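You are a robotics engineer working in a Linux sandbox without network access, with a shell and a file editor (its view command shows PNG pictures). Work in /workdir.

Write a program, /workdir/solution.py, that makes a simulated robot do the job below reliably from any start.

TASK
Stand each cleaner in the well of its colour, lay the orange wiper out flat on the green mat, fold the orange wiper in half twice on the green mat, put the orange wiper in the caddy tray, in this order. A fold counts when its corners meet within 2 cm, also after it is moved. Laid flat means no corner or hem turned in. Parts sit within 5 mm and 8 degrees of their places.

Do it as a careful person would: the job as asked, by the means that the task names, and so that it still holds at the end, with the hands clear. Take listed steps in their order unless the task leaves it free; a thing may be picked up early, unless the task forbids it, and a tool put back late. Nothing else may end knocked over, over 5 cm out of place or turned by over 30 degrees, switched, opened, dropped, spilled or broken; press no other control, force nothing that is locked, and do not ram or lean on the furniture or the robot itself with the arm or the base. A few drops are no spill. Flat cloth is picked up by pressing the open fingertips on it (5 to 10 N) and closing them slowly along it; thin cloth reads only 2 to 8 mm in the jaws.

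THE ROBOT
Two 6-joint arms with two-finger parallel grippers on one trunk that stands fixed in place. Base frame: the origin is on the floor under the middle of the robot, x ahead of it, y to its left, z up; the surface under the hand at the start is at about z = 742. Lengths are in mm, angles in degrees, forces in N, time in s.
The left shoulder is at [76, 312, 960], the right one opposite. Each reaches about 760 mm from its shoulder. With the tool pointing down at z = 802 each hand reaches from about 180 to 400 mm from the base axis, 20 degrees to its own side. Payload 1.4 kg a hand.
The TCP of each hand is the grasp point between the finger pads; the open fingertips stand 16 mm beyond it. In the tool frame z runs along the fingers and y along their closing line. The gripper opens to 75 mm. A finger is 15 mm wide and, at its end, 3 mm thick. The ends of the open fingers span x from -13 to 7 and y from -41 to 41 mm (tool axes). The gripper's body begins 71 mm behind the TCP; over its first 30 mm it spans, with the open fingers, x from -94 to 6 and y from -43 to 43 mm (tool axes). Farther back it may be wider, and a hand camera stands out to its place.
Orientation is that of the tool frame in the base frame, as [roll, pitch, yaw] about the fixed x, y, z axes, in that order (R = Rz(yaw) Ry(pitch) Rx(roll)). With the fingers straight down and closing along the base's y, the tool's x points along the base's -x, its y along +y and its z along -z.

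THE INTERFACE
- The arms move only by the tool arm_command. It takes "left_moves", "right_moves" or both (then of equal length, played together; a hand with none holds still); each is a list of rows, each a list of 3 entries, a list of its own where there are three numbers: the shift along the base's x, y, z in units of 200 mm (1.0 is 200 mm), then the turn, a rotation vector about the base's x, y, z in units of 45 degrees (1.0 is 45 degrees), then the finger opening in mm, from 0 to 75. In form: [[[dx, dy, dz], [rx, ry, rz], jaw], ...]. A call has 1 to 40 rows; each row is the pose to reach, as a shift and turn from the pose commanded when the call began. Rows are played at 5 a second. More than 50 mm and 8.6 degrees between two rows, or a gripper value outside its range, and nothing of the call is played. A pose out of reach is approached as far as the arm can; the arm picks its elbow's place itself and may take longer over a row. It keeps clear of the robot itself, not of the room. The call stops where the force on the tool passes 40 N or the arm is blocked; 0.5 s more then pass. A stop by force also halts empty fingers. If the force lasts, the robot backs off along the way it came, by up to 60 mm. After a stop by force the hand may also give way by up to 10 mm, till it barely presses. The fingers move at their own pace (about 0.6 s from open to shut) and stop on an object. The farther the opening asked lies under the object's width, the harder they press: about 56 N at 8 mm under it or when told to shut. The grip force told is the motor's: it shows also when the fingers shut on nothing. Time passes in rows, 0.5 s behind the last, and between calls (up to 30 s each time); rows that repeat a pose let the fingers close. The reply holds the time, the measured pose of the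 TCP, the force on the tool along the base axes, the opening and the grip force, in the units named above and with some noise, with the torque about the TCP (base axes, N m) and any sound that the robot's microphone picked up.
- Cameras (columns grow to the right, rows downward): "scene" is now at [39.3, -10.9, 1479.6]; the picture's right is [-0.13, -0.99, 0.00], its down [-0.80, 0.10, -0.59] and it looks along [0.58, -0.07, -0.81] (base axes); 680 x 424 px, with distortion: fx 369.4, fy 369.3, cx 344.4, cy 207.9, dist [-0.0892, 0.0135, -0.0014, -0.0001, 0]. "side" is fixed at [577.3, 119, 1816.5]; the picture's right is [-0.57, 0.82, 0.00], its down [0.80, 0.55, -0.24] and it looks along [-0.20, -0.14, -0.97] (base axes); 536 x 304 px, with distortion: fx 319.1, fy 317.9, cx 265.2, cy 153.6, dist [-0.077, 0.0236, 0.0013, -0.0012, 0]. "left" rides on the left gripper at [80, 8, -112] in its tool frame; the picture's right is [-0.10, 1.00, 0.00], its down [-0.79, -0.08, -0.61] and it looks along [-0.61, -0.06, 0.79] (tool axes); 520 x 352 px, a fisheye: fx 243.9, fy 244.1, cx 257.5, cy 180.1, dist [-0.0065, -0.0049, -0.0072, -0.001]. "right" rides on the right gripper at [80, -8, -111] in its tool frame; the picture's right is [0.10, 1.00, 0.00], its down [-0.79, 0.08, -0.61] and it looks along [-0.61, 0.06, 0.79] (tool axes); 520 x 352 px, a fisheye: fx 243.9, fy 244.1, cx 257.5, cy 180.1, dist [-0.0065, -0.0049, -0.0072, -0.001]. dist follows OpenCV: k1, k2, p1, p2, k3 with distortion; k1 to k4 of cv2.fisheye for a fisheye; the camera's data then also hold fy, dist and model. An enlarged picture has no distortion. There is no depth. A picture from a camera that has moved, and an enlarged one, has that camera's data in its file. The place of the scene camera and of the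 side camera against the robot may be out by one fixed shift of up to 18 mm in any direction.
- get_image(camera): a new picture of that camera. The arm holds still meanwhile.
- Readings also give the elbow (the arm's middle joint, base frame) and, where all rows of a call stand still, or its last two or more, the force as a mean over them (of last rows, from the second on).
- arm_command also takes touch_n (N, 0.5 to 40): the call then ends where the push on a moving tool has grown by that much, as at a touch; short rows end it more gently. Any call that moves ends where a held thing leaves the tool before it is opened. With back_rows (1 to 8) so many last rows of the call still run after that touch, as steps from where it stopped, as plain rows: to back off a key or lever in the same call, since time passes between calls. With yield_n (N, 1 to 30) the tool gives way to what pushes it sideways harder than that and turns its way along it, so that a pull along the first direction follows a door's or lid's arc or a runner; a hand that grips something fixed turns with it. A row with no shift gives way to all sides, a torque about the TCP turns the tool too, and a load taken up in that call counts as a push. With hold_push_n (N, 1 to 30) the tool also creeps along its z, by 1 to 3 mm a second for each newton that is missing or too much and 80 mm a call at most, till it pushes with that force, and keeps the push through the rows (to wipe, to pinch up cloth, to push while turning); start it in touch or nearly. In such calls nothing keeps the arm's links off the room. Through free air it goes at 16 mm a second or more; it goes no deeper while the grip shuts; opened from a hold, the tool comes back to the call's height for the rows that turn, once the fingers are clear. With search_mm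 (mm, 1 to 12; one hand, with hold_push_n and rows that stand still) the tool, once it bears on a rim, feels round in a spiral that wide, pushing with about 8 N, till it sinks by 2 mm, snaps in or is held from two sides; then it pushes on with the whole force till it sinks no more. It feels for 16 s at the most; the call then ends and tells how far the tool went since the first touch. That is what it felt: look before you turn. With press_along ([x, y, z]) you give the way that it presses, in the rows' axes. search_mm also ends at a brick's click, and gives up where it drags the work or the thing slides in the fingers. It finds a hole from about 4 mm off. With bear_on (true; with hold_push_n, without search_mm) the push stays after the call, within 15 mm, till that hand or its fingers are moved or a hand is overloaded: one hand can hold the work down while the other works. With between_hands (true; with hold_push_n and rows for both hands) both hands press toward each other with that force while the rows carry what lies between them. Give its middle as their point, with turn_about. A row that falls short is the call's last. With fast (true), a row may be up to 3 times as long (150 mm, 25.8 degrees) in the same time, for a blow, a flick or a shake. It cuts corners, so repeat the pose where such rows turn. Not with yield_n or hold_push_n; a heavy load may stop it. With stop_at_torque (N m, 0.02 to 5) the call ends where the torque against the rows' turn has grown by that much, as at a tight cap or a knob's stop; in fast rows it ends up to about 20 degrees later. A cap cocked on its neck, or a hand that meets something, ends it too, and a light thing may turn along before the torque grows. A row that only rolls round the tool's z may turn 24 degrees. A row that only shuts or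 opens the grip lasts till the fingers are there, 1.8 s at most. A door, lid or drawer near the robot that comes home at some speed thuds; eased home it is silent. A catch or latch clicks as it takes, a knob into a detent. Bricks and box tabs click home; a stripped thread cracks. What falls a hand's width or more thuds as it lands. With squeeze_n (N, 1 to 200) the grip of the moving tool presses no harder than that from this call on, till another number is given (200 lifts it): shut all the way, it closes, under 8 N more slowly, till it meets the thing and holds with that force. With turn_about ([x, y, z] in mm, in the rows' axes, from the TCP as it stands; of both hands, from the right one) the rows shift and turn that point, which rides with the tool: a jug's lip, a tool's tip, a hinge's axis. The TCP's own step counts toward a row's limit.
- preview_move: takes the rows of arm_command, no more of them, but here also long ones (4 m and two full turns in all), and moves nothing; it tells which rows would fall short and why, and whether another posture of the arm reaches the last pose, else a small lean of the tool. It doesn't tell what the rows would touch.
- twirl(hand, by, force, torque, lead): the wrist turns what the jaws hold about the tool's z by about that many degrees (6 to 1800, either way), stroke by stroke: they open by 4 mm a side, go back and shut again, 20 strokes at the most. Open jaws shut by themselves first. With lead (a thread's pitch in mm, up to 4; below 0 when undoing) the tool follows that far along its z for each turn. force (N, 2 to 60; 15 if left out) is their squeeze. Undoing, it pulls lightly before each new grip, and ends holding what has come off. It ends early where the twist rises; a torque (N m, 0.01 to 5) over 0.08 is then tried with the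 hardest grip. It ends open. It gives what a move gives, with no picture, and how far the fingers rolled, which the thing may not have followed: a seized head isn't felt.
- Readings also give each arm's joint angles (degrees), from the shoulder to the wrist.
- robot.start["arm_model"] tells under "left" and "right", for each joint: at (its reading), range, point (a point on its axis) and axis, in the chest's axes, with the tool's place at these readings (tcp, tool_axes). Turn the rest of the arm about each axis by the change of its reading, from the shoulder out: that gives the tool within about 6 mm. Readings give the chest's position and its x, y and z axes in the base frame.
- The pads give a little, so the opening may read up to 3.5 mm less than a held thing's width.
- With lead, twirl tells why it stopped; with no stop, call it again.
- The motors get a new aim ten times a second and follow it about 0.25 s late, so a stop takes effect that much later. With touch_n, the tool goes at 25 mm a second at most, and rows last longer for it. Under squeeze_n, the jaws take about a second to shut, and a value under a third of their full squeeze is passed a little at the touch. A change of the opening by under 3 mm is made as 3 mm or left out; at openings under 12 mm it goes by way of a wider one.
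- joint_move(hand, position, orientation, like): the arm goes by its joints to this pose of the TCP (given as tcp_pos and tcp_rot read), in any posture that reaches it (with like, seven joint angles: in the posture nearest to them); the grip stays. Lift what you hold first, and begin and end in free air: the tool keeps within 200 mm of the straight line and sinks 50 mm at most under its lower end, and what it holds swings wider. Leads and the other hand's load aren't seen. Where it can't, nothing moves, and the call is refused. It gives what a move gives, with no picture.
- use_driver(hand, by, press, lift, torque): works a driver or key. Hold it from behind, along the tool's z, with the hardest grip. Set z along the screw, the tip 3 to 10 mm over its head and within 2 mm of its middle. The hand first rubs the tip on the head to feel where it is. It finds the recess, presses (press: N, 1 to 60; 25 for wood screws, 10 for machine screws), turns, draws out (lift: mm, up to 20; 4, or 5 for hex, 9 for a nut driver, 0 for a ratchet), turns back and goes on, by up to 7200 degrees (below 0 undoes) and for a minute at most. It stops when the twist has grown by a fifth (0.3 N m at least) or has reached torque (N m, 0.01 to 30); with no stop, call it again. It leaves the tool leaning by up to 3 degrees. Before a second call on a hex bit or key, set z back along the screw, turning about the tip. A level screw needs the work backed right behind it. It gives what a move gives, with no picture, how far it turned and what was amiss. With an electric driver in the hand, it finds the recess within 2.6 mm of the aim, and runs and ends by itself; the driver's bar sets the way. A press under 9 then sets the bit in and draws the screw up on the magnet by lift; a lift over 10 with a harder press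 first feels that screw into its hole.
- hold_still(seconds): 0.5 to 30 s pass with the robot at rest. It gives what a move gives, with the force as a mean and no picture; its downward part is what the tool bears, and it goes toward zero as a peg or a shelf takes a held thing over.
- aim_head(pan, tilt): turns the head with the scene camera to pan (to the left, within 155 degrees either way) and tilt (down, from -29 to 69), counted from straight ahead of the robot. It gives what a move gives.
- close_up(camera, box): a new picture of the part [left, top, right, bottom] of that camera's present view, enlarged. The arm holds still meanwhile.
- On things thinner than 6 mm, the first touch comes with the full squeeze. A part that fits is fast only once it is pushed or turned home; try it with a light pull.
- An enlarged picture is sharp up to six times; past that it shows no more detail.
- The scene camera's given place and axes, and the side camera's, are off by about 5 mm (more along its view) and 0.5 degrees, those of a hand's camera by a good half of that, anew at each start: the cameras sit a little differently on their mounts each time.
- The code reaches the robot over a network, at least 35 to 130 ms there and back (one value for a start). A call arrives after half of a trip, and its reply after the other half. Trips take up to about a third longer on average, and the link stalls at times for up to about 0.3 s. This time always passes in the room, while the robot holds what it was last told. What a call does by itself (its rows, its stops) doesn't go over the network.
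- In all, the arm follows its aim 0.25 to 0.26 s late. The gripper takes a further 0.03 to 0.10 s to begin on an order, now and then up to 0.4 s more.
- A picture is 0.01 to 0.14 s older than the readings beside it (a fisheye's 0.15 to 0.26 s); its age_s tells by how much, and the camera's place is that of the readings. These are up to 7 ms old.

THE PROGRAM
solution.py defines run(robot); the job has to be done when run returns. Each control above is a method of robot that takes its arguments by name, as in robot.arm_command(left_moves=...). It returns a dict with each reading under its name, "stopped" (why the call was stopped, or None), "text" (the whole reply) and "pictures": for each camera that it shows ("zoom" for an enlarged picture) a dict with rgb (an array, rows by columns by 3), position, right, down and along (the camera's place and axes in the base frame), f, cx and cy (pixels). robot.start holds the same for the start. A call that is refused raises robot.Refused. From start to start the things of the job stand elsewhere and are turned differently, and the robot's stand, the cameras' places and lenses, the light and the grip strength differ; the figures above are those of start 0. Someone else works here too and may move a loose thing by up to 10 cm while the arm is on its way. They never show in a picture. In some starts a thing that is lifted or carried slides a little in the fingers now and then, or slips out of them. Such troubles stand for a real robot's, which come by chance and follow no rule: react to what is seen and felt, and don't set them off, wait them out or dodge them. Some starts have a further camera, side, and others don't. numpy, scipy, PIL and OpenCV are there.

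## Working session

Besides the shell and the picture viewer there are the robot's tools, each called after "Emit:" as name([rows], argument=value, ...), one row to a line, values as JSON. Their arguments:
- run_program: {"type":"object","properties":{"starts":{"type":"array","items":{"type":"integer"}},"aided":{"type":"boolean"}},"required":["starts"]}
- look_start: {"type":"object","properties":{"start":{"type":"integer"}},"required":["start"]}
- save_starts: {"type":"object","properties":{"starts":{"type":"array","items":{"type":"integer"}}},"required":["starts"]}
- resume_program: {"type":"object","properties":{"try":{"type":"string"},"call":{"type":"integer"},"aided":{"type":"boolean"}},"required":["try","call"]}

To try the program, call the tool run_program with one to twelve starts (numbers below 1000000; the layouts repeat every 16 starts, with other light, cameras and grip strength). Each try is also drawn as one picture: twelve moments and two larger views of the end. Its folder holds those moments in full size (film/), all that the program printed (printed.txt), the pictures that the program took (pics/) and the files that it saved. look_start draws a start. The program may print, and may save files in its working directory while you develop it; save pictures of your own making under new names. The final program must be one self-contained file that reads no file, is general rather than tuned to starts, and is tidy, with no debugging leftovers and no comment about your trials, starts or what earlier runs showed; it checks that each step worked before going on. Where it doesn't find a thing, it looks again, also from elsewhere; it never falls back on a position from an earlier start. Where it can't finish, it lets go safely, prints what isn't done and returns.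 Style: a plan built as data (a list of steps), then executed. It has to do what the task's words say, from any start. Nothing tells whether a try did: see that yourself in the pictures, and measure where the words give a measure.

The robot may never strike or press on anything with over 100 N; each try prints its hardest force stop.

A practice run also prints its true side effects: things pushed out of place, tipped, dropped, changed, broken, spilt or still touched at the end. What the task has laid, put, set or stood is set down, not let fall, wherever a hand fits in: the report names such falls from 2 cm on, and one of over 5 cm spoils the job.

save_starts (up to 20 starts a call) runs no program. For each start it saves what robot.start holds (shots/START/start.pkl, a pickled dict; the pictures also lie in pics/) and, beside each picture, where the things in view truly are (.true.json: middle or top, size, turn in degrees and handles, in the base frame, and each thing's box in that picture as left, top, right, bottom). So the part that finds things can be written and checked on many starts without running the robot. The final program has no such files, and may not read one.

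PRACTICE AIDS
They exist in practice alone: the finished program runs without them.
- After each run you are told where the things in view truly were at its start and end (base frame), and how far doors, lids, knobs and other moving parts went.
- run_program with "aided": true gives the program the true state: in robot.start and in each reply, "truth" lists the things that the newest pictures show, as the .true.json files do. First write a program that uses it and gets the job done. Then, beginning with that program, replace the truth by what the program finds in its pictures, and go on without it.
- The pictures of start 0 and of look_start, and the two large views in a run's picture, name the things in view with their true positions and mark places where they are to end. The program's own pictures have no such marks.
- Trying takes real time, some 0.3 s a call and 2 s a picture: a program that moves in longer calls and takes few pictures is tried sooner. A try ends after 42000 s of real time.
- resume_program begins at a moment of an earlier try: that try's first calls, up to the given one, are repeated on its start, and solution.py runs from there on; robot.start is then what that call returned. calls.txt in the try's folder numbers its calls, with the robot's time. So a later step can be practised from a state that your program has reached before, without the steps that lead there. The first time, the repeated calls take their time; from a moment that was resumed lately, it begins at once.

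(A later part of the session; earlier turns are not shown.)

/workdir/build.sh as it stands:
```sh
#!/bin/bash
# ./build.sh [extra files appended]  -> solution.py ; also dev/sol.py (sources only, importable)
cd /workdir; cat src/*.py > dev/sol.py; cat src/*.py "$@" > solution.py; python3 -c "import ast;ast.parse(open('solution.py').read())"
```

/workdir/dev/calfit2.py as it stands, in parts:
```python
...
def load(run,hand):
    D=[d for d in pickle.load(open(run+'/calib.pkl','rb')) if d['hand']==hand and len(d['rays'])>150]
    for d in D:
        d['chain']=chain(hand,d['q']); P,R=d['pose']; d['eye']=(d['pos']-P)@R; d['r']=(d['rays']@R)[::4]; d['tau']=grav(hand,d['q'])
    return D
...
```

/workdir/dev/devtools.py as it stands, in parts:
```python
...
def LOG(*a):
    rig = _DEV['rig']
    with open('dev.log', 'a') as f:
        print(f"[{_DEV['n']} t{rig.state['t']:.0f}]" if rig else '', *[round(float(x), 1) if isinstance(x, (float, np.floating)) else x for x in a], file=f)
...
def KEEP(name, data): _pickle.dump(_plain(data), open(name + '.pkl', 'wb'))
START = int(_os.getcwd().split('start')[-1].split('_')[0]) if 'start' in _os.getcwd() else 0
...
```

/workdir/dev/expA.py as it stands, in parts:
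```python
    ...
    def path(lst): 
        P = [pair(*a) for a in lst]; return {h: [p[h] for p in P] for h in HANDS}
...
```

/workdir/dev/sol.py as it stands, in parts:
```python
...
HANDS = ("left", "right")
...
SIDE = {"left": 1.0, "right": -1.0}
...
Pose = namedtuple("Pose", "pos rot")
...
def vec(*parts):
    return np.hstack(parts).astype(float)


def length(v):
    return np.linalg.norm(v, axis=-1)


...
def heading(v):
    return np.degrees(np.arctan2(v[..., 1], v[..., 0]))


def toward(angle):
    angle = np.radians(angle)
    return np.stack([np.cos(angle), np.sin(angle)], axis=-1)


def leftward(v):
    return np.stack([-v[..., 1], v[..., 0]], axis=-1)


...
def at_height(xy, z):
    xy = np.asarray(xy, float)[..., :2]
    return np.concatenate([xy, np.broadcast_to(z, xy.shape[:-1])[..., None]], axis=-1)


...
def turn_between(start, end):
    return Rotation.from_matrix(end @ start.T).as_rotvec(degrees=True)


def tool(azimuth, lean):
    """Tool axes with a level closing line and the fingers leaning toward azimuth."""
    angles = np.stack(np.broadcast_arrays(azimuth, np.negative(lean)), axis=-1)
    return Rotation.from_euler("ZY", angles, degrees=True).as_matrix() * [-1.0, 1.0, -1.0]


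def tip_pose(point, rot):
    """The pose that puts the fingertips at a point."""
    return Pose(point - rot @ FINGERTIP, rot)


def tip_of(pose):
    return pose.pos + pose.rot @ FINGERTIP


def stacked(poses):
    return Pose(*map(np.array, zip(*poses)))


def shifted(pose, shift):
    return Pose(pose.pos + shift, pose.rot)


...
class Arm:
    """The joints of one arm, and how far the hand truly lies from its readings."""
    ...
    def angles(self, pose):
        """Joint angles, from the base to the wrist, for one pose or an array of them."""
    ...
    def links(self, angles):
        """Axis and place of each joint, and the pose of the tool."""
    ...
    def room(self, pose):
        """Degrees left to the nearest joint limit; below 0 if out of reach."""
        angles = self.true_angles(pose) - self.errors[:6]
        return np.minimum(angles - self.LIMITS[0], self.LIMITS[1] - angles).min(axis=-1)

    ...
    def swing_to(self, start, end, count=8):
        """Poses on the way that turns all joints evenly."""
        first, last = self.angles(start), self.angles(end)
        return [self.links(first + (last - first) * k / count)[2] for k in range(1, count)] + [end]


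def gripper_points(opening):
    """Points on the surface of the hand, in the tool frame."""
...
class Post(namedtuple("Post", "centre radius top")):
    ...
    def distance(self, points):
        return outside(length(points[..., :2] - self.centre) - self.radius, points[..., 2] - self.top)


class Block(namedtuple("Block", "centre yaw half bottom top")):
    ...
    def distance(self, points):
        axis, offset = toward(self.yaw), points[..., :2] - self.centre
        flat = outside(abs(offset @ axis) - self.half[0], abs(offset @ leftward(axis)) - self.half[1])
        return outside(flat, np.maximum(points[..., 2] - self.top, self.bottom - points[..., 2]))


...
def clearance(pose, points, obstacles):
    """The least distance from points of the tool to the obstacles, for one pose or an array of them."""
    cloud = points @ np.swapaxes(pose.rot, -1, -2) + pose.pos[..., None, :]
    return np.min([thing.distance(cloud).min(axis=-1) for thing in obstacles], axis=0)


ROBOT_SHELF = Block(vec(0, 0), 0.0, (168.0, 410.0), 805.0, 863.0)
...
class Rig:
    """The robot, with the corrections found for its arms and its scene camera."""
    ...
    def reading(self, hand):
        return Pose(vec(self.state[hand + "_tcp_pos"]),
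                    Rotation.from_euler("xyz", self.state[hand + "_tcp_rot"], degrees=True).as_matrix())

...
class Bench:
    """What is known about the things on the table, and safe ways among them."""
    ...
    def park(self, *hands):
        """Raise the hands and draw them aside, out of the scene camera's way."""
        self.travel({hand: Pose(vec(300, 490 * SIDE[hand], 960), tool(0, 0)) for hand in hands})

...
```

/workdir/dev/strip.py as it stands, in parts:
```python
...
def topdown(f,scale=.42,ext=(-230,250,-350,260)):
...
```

View /workdir/v/m.png

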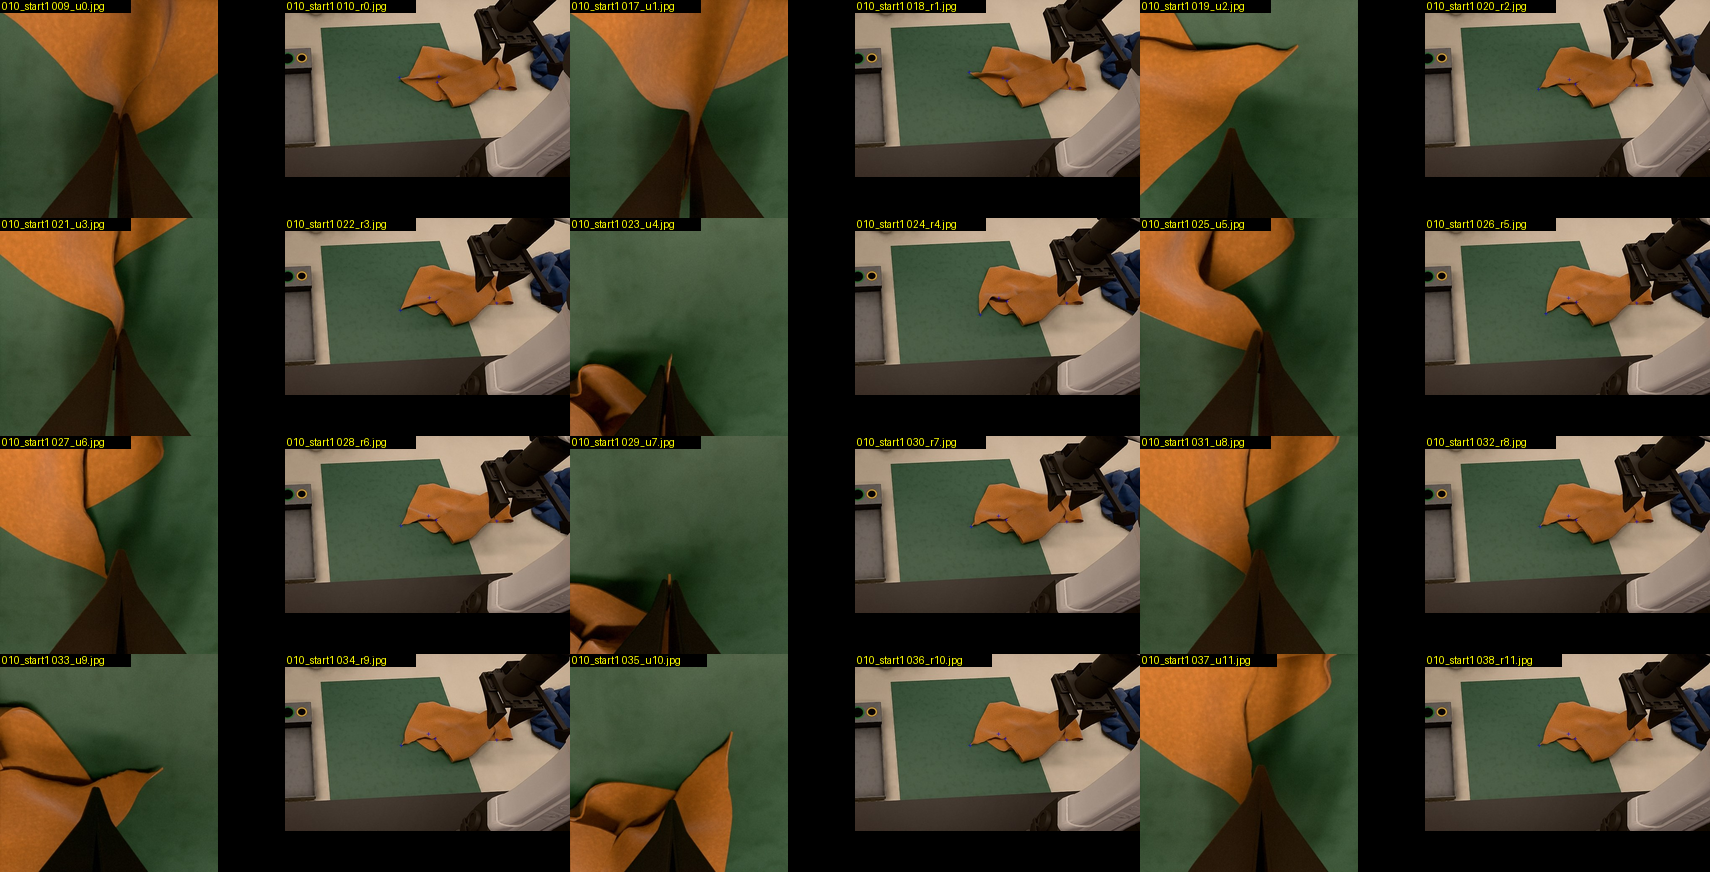

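```bash
cd /workdir
cat > dev/expE.py <<'E'

def run2(robot):
    rig = Rig(robot); bench = Bench(rig); rng = np.random.default_rng(START); out = []
    bench.park(*HANDS)
    def rows(h, poses):
        o = rig.reading(h)
        return [[((p.pos - o.pos) / 200).tolist(), (turn_between(o.rot, p.rot) / 45).tolist(), 30.0] for p in poses]
    for h in HANDS: rig.arms[h].errors = np.zeros(17)
    n = 0
    while n < 130:
        z = rng.choice([750, 800, 900, 1050]); mid = vec(rng.uniform(280, 480), rng.uniform(-200, 50)); way = toward(90 + rng.uniform(-60, 60))
        gaps = np.linspace(380, 80, 31); tr = {}
        for h in HANDS:
            rot = tool(rng.uniform(-140, 140), rng.uniform(-20, 45))
            tr[h] = [tip_pose(at_height(mid + way * SIDE[h] * g / 2, z), rot) for g in gaps]
        if min(rig.arms[h].room(stacked(tr[h])).min() for h in HANDS) < 3: continue
        if min(clearance(stacked(tr[h]), gripper_points(30), [ROBOT_SHELF]).min() for h in HANDS) < 45: continue
        pre = {h: rig.arms[h].swing_to(rig.reading(h), Pose(vec(tr[h][0].pos[:2], max(z, 950)), tr[h][0].rot), 5) for h in HANDS}
        try: r = robot.preview_move(**{h + '_moves': rows(h, pre[h] + tr[h]) for h in HANDS}); t = r['text']
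        except robot.Refused as e: t = 'REFUSED ' + str(e)
        out.append(dict(kind='pair', tr={h: pre[h] + tr[h] for h in HANDS}, text=t)); n += 1
    n = 0
    while n < 130:
        h = HANDS[n % 2]; z = rng.choice([750, 750, 800, 850, 900, 950, 1050]); y = rng.uniform(-420, 120) * (1 if h == 'right' else -1)
        rot = tool(rng.uniform(-140, 140), rng.uniform(-35, 45)); tr = [tip_pose(vec(x, y, z), rot) for x in np.linspace(400, 160, 31)]
        if rig.arms[h].room(stacked(tr[:20])).min() < 3: continue
        pre = rig.arms[h].swing_to(rig.reading(h), Pose(vec(tr[0].pos[:2], max(z, 950)), rot), 5)
        try: r = robot.preview_move(**{h + '_moves': rows(h, pre + tr)}); t = r['text']
        except robot.Refused as e: t = 'REFUSED ' + str(e)
        out.append(dict(kind='body', tr={h: pre + tr}, text=t)); n += 1
    KEEP('previews', out); LOG(list(r.keys()))
E
./build.sh dev/devtools.py dev/setup.py dev/expE.py; which gcc g++ cc clang; python -c "import numba" ; python -c "import mujoco"
```

```text
which: no gcc in (/usr/local/sbin:/usr/local/bin:/usr/sbin:/usr/bin:/sbin:/bin)
which: no g++ in (/usr/local/sbin:/usr/local/bin:/usr/sbin:/usr/bin:/sbin:/bin)
which: no cc in (/usr/local/sbin:/usr/local/bin:/usr/sbin:/usr/bin:/sbin:/bin)
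which: no clang in (/usr/local/sbin:/usr/local/bin:/usr/sbin:/usr/bin:/sbin:/bin)
Traceback (most recent call last):
  File "<string>", line 1, in <module>
    import numba
ModuleNotFoundError: No module named 'numba'
```

Emit:
run_program(starts=[0,16])

```text
start 0: the program ran to its end; ended at 32 s after 261 calls; force stops 0; side effects: none; picture: runs/011_start0/film.png
truly, at the start (base frame, mm): contact cleaner can middle [615.0, 213.0, 802.0], turned 18.0 degrees; alcohol bottle middle [652.0, 84.0, 790.0], turned 108.0 degrees; swab tube middle [548.0, 140.0, 785.0], turned -62.0 degrees; grease pen middle [538.0, 192.0, 795.0], turned -80.0 degrees; orange wiper middle [439.0, -210.0, 762.0], its own corners [[526.0, -153.0, 743.0], [497.0, -240.0, 743.0], [386.0, -220.0, 743.0], [422.0, -128.0, 752.0]], 26% lying open; green mat top [410.0, -145.0, 742.0], turned 90.0 degrees; caddy tray top [344.0, 180.0, 744.0], turned 90.0 degrees; blue lead middle [344.0, 483.0, 743.0]; black lead middle [344.0, 381.0, 743.0]; brown lead middle [344.0, 585.0, 743.0]; blue plug middle [472.0, 459.0, 746.0], turned -90.0 degrees; blue plug middle [472.0, 507.0, 746.0], turned -90.0 degrees; black plug middle [472.0, 405.0, 746.0], turned -90.0 degrees; brown plug middle [472.0, 561.0, 746.0], turned -90.0 degrees; black plug middle [472.0, 357.0, 746.0], turned -90.0 degrees; brown plug middle [472.0, 609.0, 746.0], turned -90.0 degrees
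truly, at the end (base frame, mm): contact cleaner can middle [615.0, 213.0, 802.0], turned 18.0 degrees; alcohol bottle middle [652.0, 84.0, 790.0], turned 108.0 degrees; swab tube middle [548.0, 140.0, 785.0], turned -62.0 degrees; grease pen middle [538.0, 192.0, 795.0], turned -80.0 degrees; orange wiper middle [439.0, -210.0, 762.0], its own corners [[526.0, -153.0, 743.0], [497.0, -240.0, 743.0], [386.0, -220.0, 743.0], [422.0, -128.0, 752.0]], 26% lying open; green mat top [410.0, -145.0, 742.0], turned 90.0 degrees; caddy tray top [344.0, 180.0, 744.0], turned 90.0 degrees; blue lead middle [344.0, 483.0, 743.0]; brown lead middle [344.0, 585.0, 743.0]; black lead middle [344.0, 381.0, 743.0]; blue plug middle [472.0, 507.0, 746.0], turned -90.0 degrees; blue plug middle [472.0, 459.0, 746.0], turned -90.0 degrees; blue work t-shirt middle [424.0, -666.0, 786.0], its own corners (two of the hem, then the upper outer ends) [[523.0, -709.0, 742.0], [490.0, -690.0, 741.0], [521.0, -626.0, 770.0], [520.0, -640.0, 744.0]], the middle of its top edge [365.0, -645.0, 819.0], 12% lying open; brown plug middle [472.0, 561.0, 746.0], turned -90.0 degrees; black plug middle [472.0, 405.0, 746.0], turned -90.0 degrees; brown plug middle [472.0, 609.0, 746.0], turned -90.0 degrees

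start 16: the program ran to its end; ended at 17 s after 261 calls; force stops 0; side effects: none; picture: runs/011_start16/film.png
truly, at the start (base frame, mm): contact cleaner can middle [615.0, 213.0, 802.0], turned 18.0 degrees; alcohol bottle middle [652.0, 84.0, 790.0], turned 108.0 degrees; swab tube middle [548.0, 140.0, 785.0], turned -62.0 degrees; grease pen middle [538.0, 192.0, 795.0], turned -80.0 degrees; orange wiper middle [439.0, -210.0, 762.0], its own corners [[526.0, -153.0, 743.0], [497.0, -240.0, 743.0], [386.0, -220.0, 743.0], [422.0, -129.0, 752.0]], 26% lying open; green mat top [410.0, -145.0, 742.0], turned 90.0 degrees; caddy tray top [344.0, 180.0, 744.0], turned 90.0 degrees; cleaning caddy middle [375.0, 180.0, 759.0], turned -90.0 degrees; black lead middle [344.0, 381.0, 743.0]; black plug middle [472.0, 357.0, 746.0], turned -90.0 degrees; black plug middle [472.0, 405.0, 746.0], turned -90.0 degrees; blue lead middle [344.0, 483.0, 743.0]; blue plug middle [472.0, 459.0, 746.0], turned -90.0 degrees
truly, at the end (base frame, mm): contact cleaner can middle [615.0, 213.0, 802.0], turned 18.0 degrees; alcohol bottle middle [652.0, 84.0, 790.0], turned 108.0 degrees; swab tube middle [548.0, 140.0, 785.0], turned -62.0 degrees; grease pen middle [538.0, 192.0, 795.0], turned -80.0 degrees; orange wiper middle [439.0, -210.0, 762.0], its own corners [[526.0, -153.0, 743.0], [497.0, -240.0, 743.0], [386.0, -220.0, 743.0], [422.0, -129.0, 752.0]], 26% lying open; green mat top [410.0, -145.0, 742.0], turned 90.0 degrees; caddy tray top [344.0, 180.0, 744.0], turned 90.0 degrees; blue lead middle [344.0, 483.0, 743.0]; brown lead middle [344.0, 585.0, 743.0]; black lead middle [344.0, 381.0, 743.0]; blue plug middle [472.0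, 507.0, 746.0], turned -90.0 degrees; blue plug middle [472.0, 459.0, 746.0], turned -90.0 degrees; blue work t-shirt middle [424.0, -666.0, 786.0], its own corners (two of the hem, then the upper outer ends) [[522.0, -709.0, 742.0], [490.0, -690.0, 741.0], [520.0, -626.0, 770.0], [520.0, -641.0, 744.0]], the middle of its top edge [365.0, -645.0, 819.0], 12% lying open; brown plug middle [472.0, 561.0, 746.0], turned -90.0 degrees; black plug middle [472.0, 405.0, 746.0], turned -90.0 degrees; brown plug middle [472.0, 609.0, 746.0], turned -90.0 degrees
```

```bash
cd /workdir; cat runs/011_start0/dev.log; python - <<'E'
import pickle,re,collections
d=pickle.load(open('runs/011_start0/previews.pkl','rb'))+pickle.load(open('runs/011_start16/previews.pkl','rb'))
for i in (0,1,2,131,132,133): print(d[i]['kind'], d[i]['text'][:700],'\n')
print(collections.Counter(re.sub(r'-?[\d.]+','#',x['text'])[:150] for x in d).most_common(12))
E
```

```text
[1 t3] ['stopped', 'text', 'right hand would fall short', 'pictures']
pair every row is in reach 

pair every row is in reach 

pair every row is in reach 

body right hand would fall short: row 28, 29, 30, 31, 32, 33, 34, 35, 36 (row 28: the arm would meet the robot's body; short by 11.0 mm and 0.0 degrees; no clear posture reaches the last pose from here) 

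body every row is in reach 

body right hand would fall short: row 29, 30, 31, 32, 33, 34, 35, 36 (row 29: the arm would meet the robot's body; short by 5.0 mm and 0.0 degrees; no clear posture reaches the last pose from here) 

[('every row is in reach', 224), ('left hand would fall short: row # (row #: the arm would meet the other arm; short by # mm and # degrees; another posture of the arm reaches the last p', 38), ('right hand would fall short: row # (row #: the arm would meet the other arm; short by # mm and # degrees; another posture of the arm reaches the last ', 16), ("right hand would fall short: row #, #, #, #, #, #, #, #, # (row #: the arm would meet the robot's body; short by # mm and # degrees; no clear posture ", 15), ("right hand would fall short: row #, #, #, #, #, # (row #: the arm would meet the robot's body; short by # mm and # degrees; no clear posture reaches t", 13), ("left hand would fall short: row #, #, #, #, #, # (row #: the arm would meet the robot's body; short by # mm and # degrees; no clear posture reaches th", 13), ("left hand would fall short: row #, #, #, #, #, #, #, #, # (row #: the arm would meet the robot's body; short by # mm and # degrees; no clear posture r", 8), ('right hand would fall short: row # (row #: joint # at its end (# is at the shoulder); short by # mm and # degrees; another posture of the arm reaches ', 7), ("right hand would fall short: row #, #, #, #, #, #, #, # (row #: the arm would meet the robot's body; short by # mm and # degrees; no clear posture rea", 7), ("left hand would fall short: row #, #, #, #, #, #, #, #, #, #, # (row #: the arm would meet the robot's body; short by # mm and # degrees; no clear pos", 7), ("right hand would fall short: row #, #, #, #, #, #, # (row #: the arm would meet the robot's body; short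 by # mm and # degrees; no clear posture reache", 7), ("left hand would fall short: row #, #, #, #, # (row #: the arm would meet the robot's body; short by # mm and # degrees; no clear posture reaches the l", 7)]
```

```bash
cd /workdir && cat > /tmp/pv.py <<'E'
import pickle,re,collections,sys
sys.path.insert(0,'dev')
from sol import *
np.set_printoptions(precision=0,suppress=True,linewidth=200)
d=pickle.load(open('runs/011_start0/previews.pkl','rb'))+pickle.load(open('runs/011_start16/previews.pkl','rb'))
rows=[]
for x in d:
    if x['kind']=='pair':
        rows+= [(m[0][0],m[1]) for m in re.findall(r"(left|right) hand would fall short: row ([\d, ]+) \(row \d+: the arm would meet the other arm",x['text'])]
print(collections.Counter(rows).most_common(40))
res=[]
for x in d:
    if x['kind']=='body':
        m=re.search(r"row (\d+): the arm would meet the robot's body; short by ([\d.]+)",x['text'])
        h=list(x['tr'])[0]; tr=[Pose(*p) for p in x['tr'][h]]
        if m and int(m[1])>6:
            p=tr[int(m[1])-1]; p=shifted(p,vec(float(m[2]),0,0))
            pts=gripper_points(30); dist=ROBOT_SHELF.distance(pts@p.rot.T+p.pos); k=np.argmin(dist)
            res.append((dist[k],*tip_of(p),heading(-leftward(p.rot[:2,1])),np.degrees(np.arcsin(-p.rot[2,0])),*pts[k]))
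res=np.array(sorted(res)); print(len(res)); print(res[::6]); print(res[-22:])
E
python /tmp/pv.py
```

```text
[(('l', '33'), 6), (('l', '29'), 5), (('l', '35'), 4), (('l', '36'), 4), (('l', '26'), 4), (('r', '33'), 4), (('r', '32'), 3), (('l', '32'), 3), (('l', '31'), 3), (('r', '27'), 2), (('l', '28'), 2), (('r', '26'), 2), (('l', '30'), 2), (('l', '25'), 2), (('r', '20'), 2), (('r', '36'), 1), (('l', '27'), 1), (('r', '34'), 1), (('r', '21'), 1), (('l', '34'), 1), (('r', '30'), 1), (('r', '28'), 1), (('l', '30, 34'), 1), (('l', '24'), 1), (('r', '29'), 1)]
163
[[ -23.  287.  -67.  750.  -37.   27.  102.  -22. -138.]
 [ -13.  298.  273.  750.  -23.   23.  102.  -22. -120.]
 [ -10.  306.  311.  750.   14.   22.  102.   22. -138.]
 [  -7.  242.  301.  800.  -59.   35.   66.  -22. -102.]
 [  -4.  304.  188.  750.   -6.   18.  102.  -22. -120.]
 [  -1.  294. -163.  800.  136.  -29.  -94.   46.  -88.]
 [   0.  215. -378.  750.   40.    5.   66.   22. -102.]
 [   2.  329. -134.  750.    3.   43.   84.  -22. -138.]
 [   4.  213.  -13.  800.   42.    8.    7.   44.  -48.]
 [   5.  226.  346.  800.   52.   18.    7.   46.  -55.]
 [   6.  198. -325.  750.   47.  -17.    7.   46.  -55.]
 [   6.  198.   91.  850.  -43.   19.    7.  -22.   -5.]
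 [   7.  233. -100.  750.  -77.   29.  102.  -22. -138.]
 [   8.  236. -303.  750.   71.   25.   66.   22. -138.]
 [   9.  228. -253.  750.   76.   10.  102.   22. -120.]
 [  10.  195. -262.  850.   43.   -8.    7.   18.   15.]
 [  10.  200.   -5.  850.   48.   10.    7.   22.   -5.]
 [  11.  223. -311.  750.  -74.   -5.    7.  -46.  -55.]
 [  11.  211. -357.  850. -110.  -15.  -30.  -25.  -16.]
 [  12.  217.  226.  800. -112.   30.  -32.  -44.  -48.]
 [  13.  218. -395.  750.  -72.  -14.    7.  -44.  -48.]
 [  14.  206.  -30.  850.  -62.   15.    7.  -22.   -5.]
 [  15.  204.  308.  850.  104.   17.  -13.   19.    5.]
 [  16.  204. -269.  850.  -78.  -27.  -72.  -44.  -48.]
 [  32.  189. -239.  900.  -89.  -31.   -8.  -18.   15.]
 [  38.  242.  385.  850.   44.   29.  102.  -22. -102.]
 [  82.  167.  347.  950.   73.   34.    7.   15.   15.]
 [ 111.  249.  307.  950.    5.   31.    7.   18.   15.]]
[[  17.  205. -312.  850.  -99.   23.  -13.  -19.    5.]
 [  17.  206.  165.  850.   82.   -8.    7.   22.   -5.]
 [  20.  204. -337.  850.  -33.   -5.    7.  -18.   15.]
 [  32.  189. -239.  900.  -89.  -31.   -8.  -18.   15.]
 [  33.  195.  338.  900.   65.   33.    7.   18.   15.]
 [  34.  177.  257.  900. -105.  -13.   -8.  -15.   15.]
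 [  34.  175. -198.  900.  -80.  -11.   -8.  -15.   15.]
 [  35.  197.  279.  900.  -78.   22.    7.  -18.   15.]
 [  36.  176.  365.  900.  -77.    1.    7.  -15.   15.]
 [  38.  242.  385.  850.   44.   29.  102.  -22. -102.]
 [  59.  289. -332.  900.  -19.   40.  102.  -22. -102.]
 [  60.  241. -317.  850.  -11.    7.    7.  -22.   -5.]
 [  78.  251.  313.  900.   24.   25.    7.   18.   15.]
 [  82.  178. -337.  950.   30.   41.    7.   15.   15.]
 [  82.  173.  311.  950.  -41.   36.    7.  -15.   15.]
 [  82.  167.  347.  950.   73.   34.    7.   15.   15.]
 [  83.  172.  325.  950.   77.   30.    7.   15.   15.]
 [  83.  181.  165.  950.  -52.   28.    7.  -15.   15.]
 [  86.  210.  157.  950.  -47.   37.    7.  -18.   15.]
 [  86.  210. -370.  950.  107.  -20.   -8.   18.   15.]
 [  88.  257. -342.  900.   -4.   24.    7.  -18.   15.]
 [ 111.  249.  307.  950.    5.   31.    7.   18.   15.]]
```

```bash
cd /workdir && cat >> /tmp/pv.py <<'E'
print('----')
for x in d:
    if x['kind']=='body':
        m=re.search(r"row (\d+): the arm would meet the robot's body; short by ([\d.]+)",x['text'])
        h=list(x['tr'])[0]; tr=[Pose(*p) for p in x['tr'][h]]
        if m and int(m[1])>6:
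            p=tr[int(m[1])-1]; p=shifted(p,vec(float(m[2]),0,0))
            pts=gripper_points(30); cl=pts@p.rot.T+p.pos; dist=ROBOT_SHELF.distance(cl)
            if dist.min()>22:
                k=np.argmin(cl[:,0]); r=length(cl[:,:2]-[60,300*SIDE[h]]); j=np.argmin(r)
                print(h[0],'%.0f'%dist.min(),'minx',cl[k],'near base %.0f'%r[j],cl[j],pts[j])
def armpts(h,p):
    a=Arm(h); ax,pl,_=a.links(a.angles(p))
    seg=lambda u,v,n:np.linspace(u,v,n)
    return seg(pl[1],pl[2],8),seg(pl[2],pl[3],8),seg(pl[3],pl[4],3),gripper_points(30)@p.rot.T+p.pos
from scipy.spatial.distance import cdist
R=[40,40,35,0]
def gap(pl,pr):
    A,B=armpts('left',pl),armpts('right',pr)
    M=np.array([[cdist(a,b).min()-R[i]-R[j] for j,b in enumerate(B)] for i,a in enumerate(A)])
    return M.min(),np.unravel_index(M.argmin(),M.shape)
hit=[];free=[]
for x in d:
    if x['kind']=='pair':
        tr={h:[Pose(*p) for p in x['tr'][h]] for h in HANDS}
        m=[int(k) for k in re.findall(r"\(row (\d+): the arm would meet the other arm",x['text'])]
        if m and min(m)>6:
            k=min(m)-1; g=gap(tr['left'][k],tr['right'][k]); hit.append((g[0],*g[1],380-10*(k-5)))
        elif 'every row' in x['text']:
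            g=gap(tr['left'][-1],tr['right'][-1]); free.append((g[0],*g[1]))
hit=np.array(sorted(hit)); print(len(hit),hit[::5].T,hit[-8:].T); free=np.array(sorted(free)); print(len(free),free[:30].T)
E
python /tmp/pv.py | sed -n '/----/,$p'
```

```text
----
l 83 minx [  64.  279. 1036.] near base 21 [  64.  279. 1036.] [ 102.  -22. -138.]
l 34 minx [102. 159. 977.] near base 80 [130. 261. 969.] [  7. -46. -55.]
r 59 minx [ 115. -295.  949.] near base 55 [ 115. -295.  949.] [ 102.  -22. -138.]
l 82 minx [  97.  191. 1020.] near base 45 [ 105.  301. 1032.] [  6.  46. -88.]
r 86 minx [ 126. -202. 1111.] near base 77 [ 134. -279. 1019.] [-80.  46. -88.]
r 88 minx [ 101. -354.  998.] near base 45 [ 104. -310.  998.] [ 102.   22. -138.]
l 35 minx [143. 313. 992.] near base 84 [143. 313. 992.] [  6. -46. -88.]
r 82 minx [  13. -406.  997.] near base 46 [  93. -333. 1023.] [  6.  46. -88.]
r 60 minx [ 119. -315.  988.] near base 61 [ 119. -315.  988.] [ 102.  -22. -138.]
l 38 minx [109. 287. 932.] near base 51 [109. 287. 932.] [ 102.   22. -138.]
l 33 minx [104. 195. 973.] near base 68 [128. 303. 983.] [  6.  46. -88.]
r 34 minx [ 131. -212.  969.] near base 85 [ 144. -285.  970.] [-66. -46. -70.]
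l 111 minx [  82.  315. 1027.] near base 25 [  83.  293. 1027.] [ 102.    0. -138.]
l 36 minx [129. 364. 984.] near base 81 [139. 321. 970.] [-37. -46. -55.]
r 32 minx [ 143. -269.  963.] near base 84 [ 144. -299.  956.] [-23. -46. -64.]
l 78 minx [100. 269. 995.] near base 51 [100. 269. 995.] [ 102.   22. -138.]
l 86 minx [  77.  268. 1011.] near base 36 [  77.  268. 1011.] [ 102.  -22. -138.]
l 83 minx [ 113.  170. 1030.] near base 57 [ 116.  288. 1019.] [  7.  46. -70.]
l 82 minx [  30.  408. 1013.] near base 39 [  94.  319. 1029.] [  6. -46. -88.]
58 [[-15.   1.   2.   3.   4.   5.   6.   6.   8.  12.  21.  37.]
 [  3.   3.   3.   3.   3.   3.   3.   3.   3.   3.   3.   3.]
 [  2.   3.   3.   3.   3.   3.   3.   2.   3.   3.   3.   3.]
 [110. 110.  80. 100. 110. 150. 100. 230. 190. 120. 170. 180.]] [[ 21.  21.  22.  23.  25.  37.  42.  47.]
 [  3.   3.   3.   3.   3.   3.   3.   3.]
 [  3.   3.   3.   2.   3.   3.   3.   3.]
 [170. 190. 160. 240. 180. 180. 160. 180.]]
168 [[-65. -65. -63. -63. -62. -56. -52. -52. -50. -48. -47. -47. -46. -45. -41. -40. -38. -38. -37. -36. -36. -36. -33. -33. -32. -32. -31. -31. -30. -30.]
 [  1.   1.   1.   1.   1.   1.   1.   1.   1.   2.   1.   1.   2.   2.   1.   1.   1.   1.   1.   1.   3.   1.   1.   2.   3.   1.   1.   2.   3.   1.]
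 [  1.   1.   1.   1.   1.   1.   1.   1.   1.   2.   1.   1.   1.   2.   1.   1.   1.   1.   1.   1.   1.   1.   1.   3.   1.   1.   1.   3.   2.   3.]]
```

```bash
cd /workdir && cat dev/strip.py && for k in 0 1 2 3 4 5 6 7 8 9 11 14; do echo -n "$k: "; ls runs/008_start$k/my/*.jpg | xargs -n1 basename | tr '\n' ' '; echo; done
```

```text
"""top-down strips of the outline pictures: strip.py run starts..."""
import sys,glob,pickle; sys.path.insert(0,'/workdir/dev')
from sol import *
from PIL import Image
def loadshot(f):
    d=pickle.load(open(f,'rb')); p=Picture.__new__(Picture); p.__dict__.update(d['pic']); p.rgb=cv2.imdecode(d['png'],1); return p,d
def topdown(f,scale=.42,ext=(-230,250,-350,260)):
    p,d=loadshot(f); mat=d['extra']['mat']
    xs=np.arange(ext[1],ext[0],-1/scale); ys=np.arange(ext[3],ext[2],-1/scale); G=np.stack(np.meshgrid(xs,ys,indexing='ij'),-1)+mat
    px=p.pixels(at_height(G,745.)).astype('f4'); im=cv2.remap(cv2.GaussianBlur(p.rgb,(0,0),.4/scale*.6),px[...,0],px[...,1],cv2.INTER_LINEAR)
    to=lambda q:(int(round((ext[3]-(q[1]-mat[1]))*scale)),int(round((ext[1]-(q[0]-mat[0]))*scale)))
    t=d['truth'].get('orange wiper')
    if t:
        off=mat-d['truth']['green mat']['top'][:2]
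        for i,c in enumerate(t['own_corners']): cv2.circle(im,to(vec(c[:2])+off),3,[(255,0,0),(0,0,255),(120,0,0),(0,200,255)][i],-1)
    for q in d['extra'].get('spots',[]): cv2.drawMarker(im,to(q),(0,0,0),cv2.MARKER_TILTED_CROSS,6,1)
    cv2.putText(im,f.split('/')[1].split('start')[1]+' '+f.split('/')[-1][:-4],(2,12),0,.4,(0,0,0),1)
    return im,to,d
if __name__=='__main__':
    run=sys.argv[1]; cols=int(sys.argv[2]); rows=[]
    for s in sys.argv[3:] or sorted((x.split('start')[1] for x in glob.glob(f'runs/{run}_start*')),key=int):
        fs=[f for f in sorted(glob.glob(f'runs/{run}_start{s}/my/*.pkl')) if (pickle.load(open(f,'rb'))['extra'] or {}).get('mat') is not None]
        rows+=[topdown(f)[0] for f in fs]
    rows+=[rows[0]*0]*(-len(rows)%cols)
    Image.fromarray(np.vstack([np.hstack(rows[i:i+cols]) for i in range(0,len(rows),cols)])).save('v/m.png')
0: 001_heap.jpg 002_s1.jpg 003_s2.jpg 004_s3hang.jpg 005_s3.jpg 006_s4hang.jpg 007_s4.jpg 008_s5hang.jpg 009_s5.jpg 
1: 001_heap.jpg 002_s1.jpg 
2: 001_heap.jpg 002_heap.jpg 003_s1.jpg 004_s1.jpg 005_s1.jpg 
3: 001_heap.jpg 002_s1.jpg 003_s2.jpg 004_s3hang.jpg 005_s3.jpg 
4: 001_heap.jpg 002_s1.jpg 003_s2.jpg 
5: 001_heap.jpg 002_s1.jpg 003_s2.jpg 004_s2.jpg 005_s2.jpg 
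6: 001_heap.jpg 002_s1.jpg 003_s2.jpg 004_s2.jpg 005_s3hang.jpg 006_s3.jpg 
7: 001_heap.jpg 002_s1.jpg 
8: 001_heap.jpg 002_s1.jpg 003_s1.jpg 004_s2.jpg 005_s2.jpg 006_s3hang.jpg 007_s3.jpg 
9: 001_heap.jpg 002_s1.jpg 003_s1.jpg 004_s1.jpg 
11: 001_heap.jpg 002_s1.jpg 003_s1.jpg 004_s1.jpg 
14: 001_heap.jpg 002_s1.jpg 003_s2.jpg 004_s3hang.jpg 005_s3.jpg 
```

```bash
cd /workdir && cat > /tmp/s.py <<'E'
import sys; sys.path.insert(0,'dev')
from strip import *
fs=[sorted(glob.glob(f'runs/008_start{k}/my/*_s1.pkl'))[0] for k in (0,1,2,3,4,5,6,7,8,9,11,14)]
for t in ('s2','s3','s4','s5'):
    for k in (0,3,4,5,6,8,14): fs+=sorted(glob.glob(f'runs/008_start{k}/my/*_{t}.pkl'))[:1]
ims=[topdown(f,.45)[0] for f in fs]; ims+=[ims[0]*0]*(-len(ims)%6)
Image.fromarray(np.vstack([np.hstack(ims[i:i+6]) for i in range(0,len(ims),6)])).save('v/m.png')
E
python /tmp/s.py
```

```text
(no output)
```

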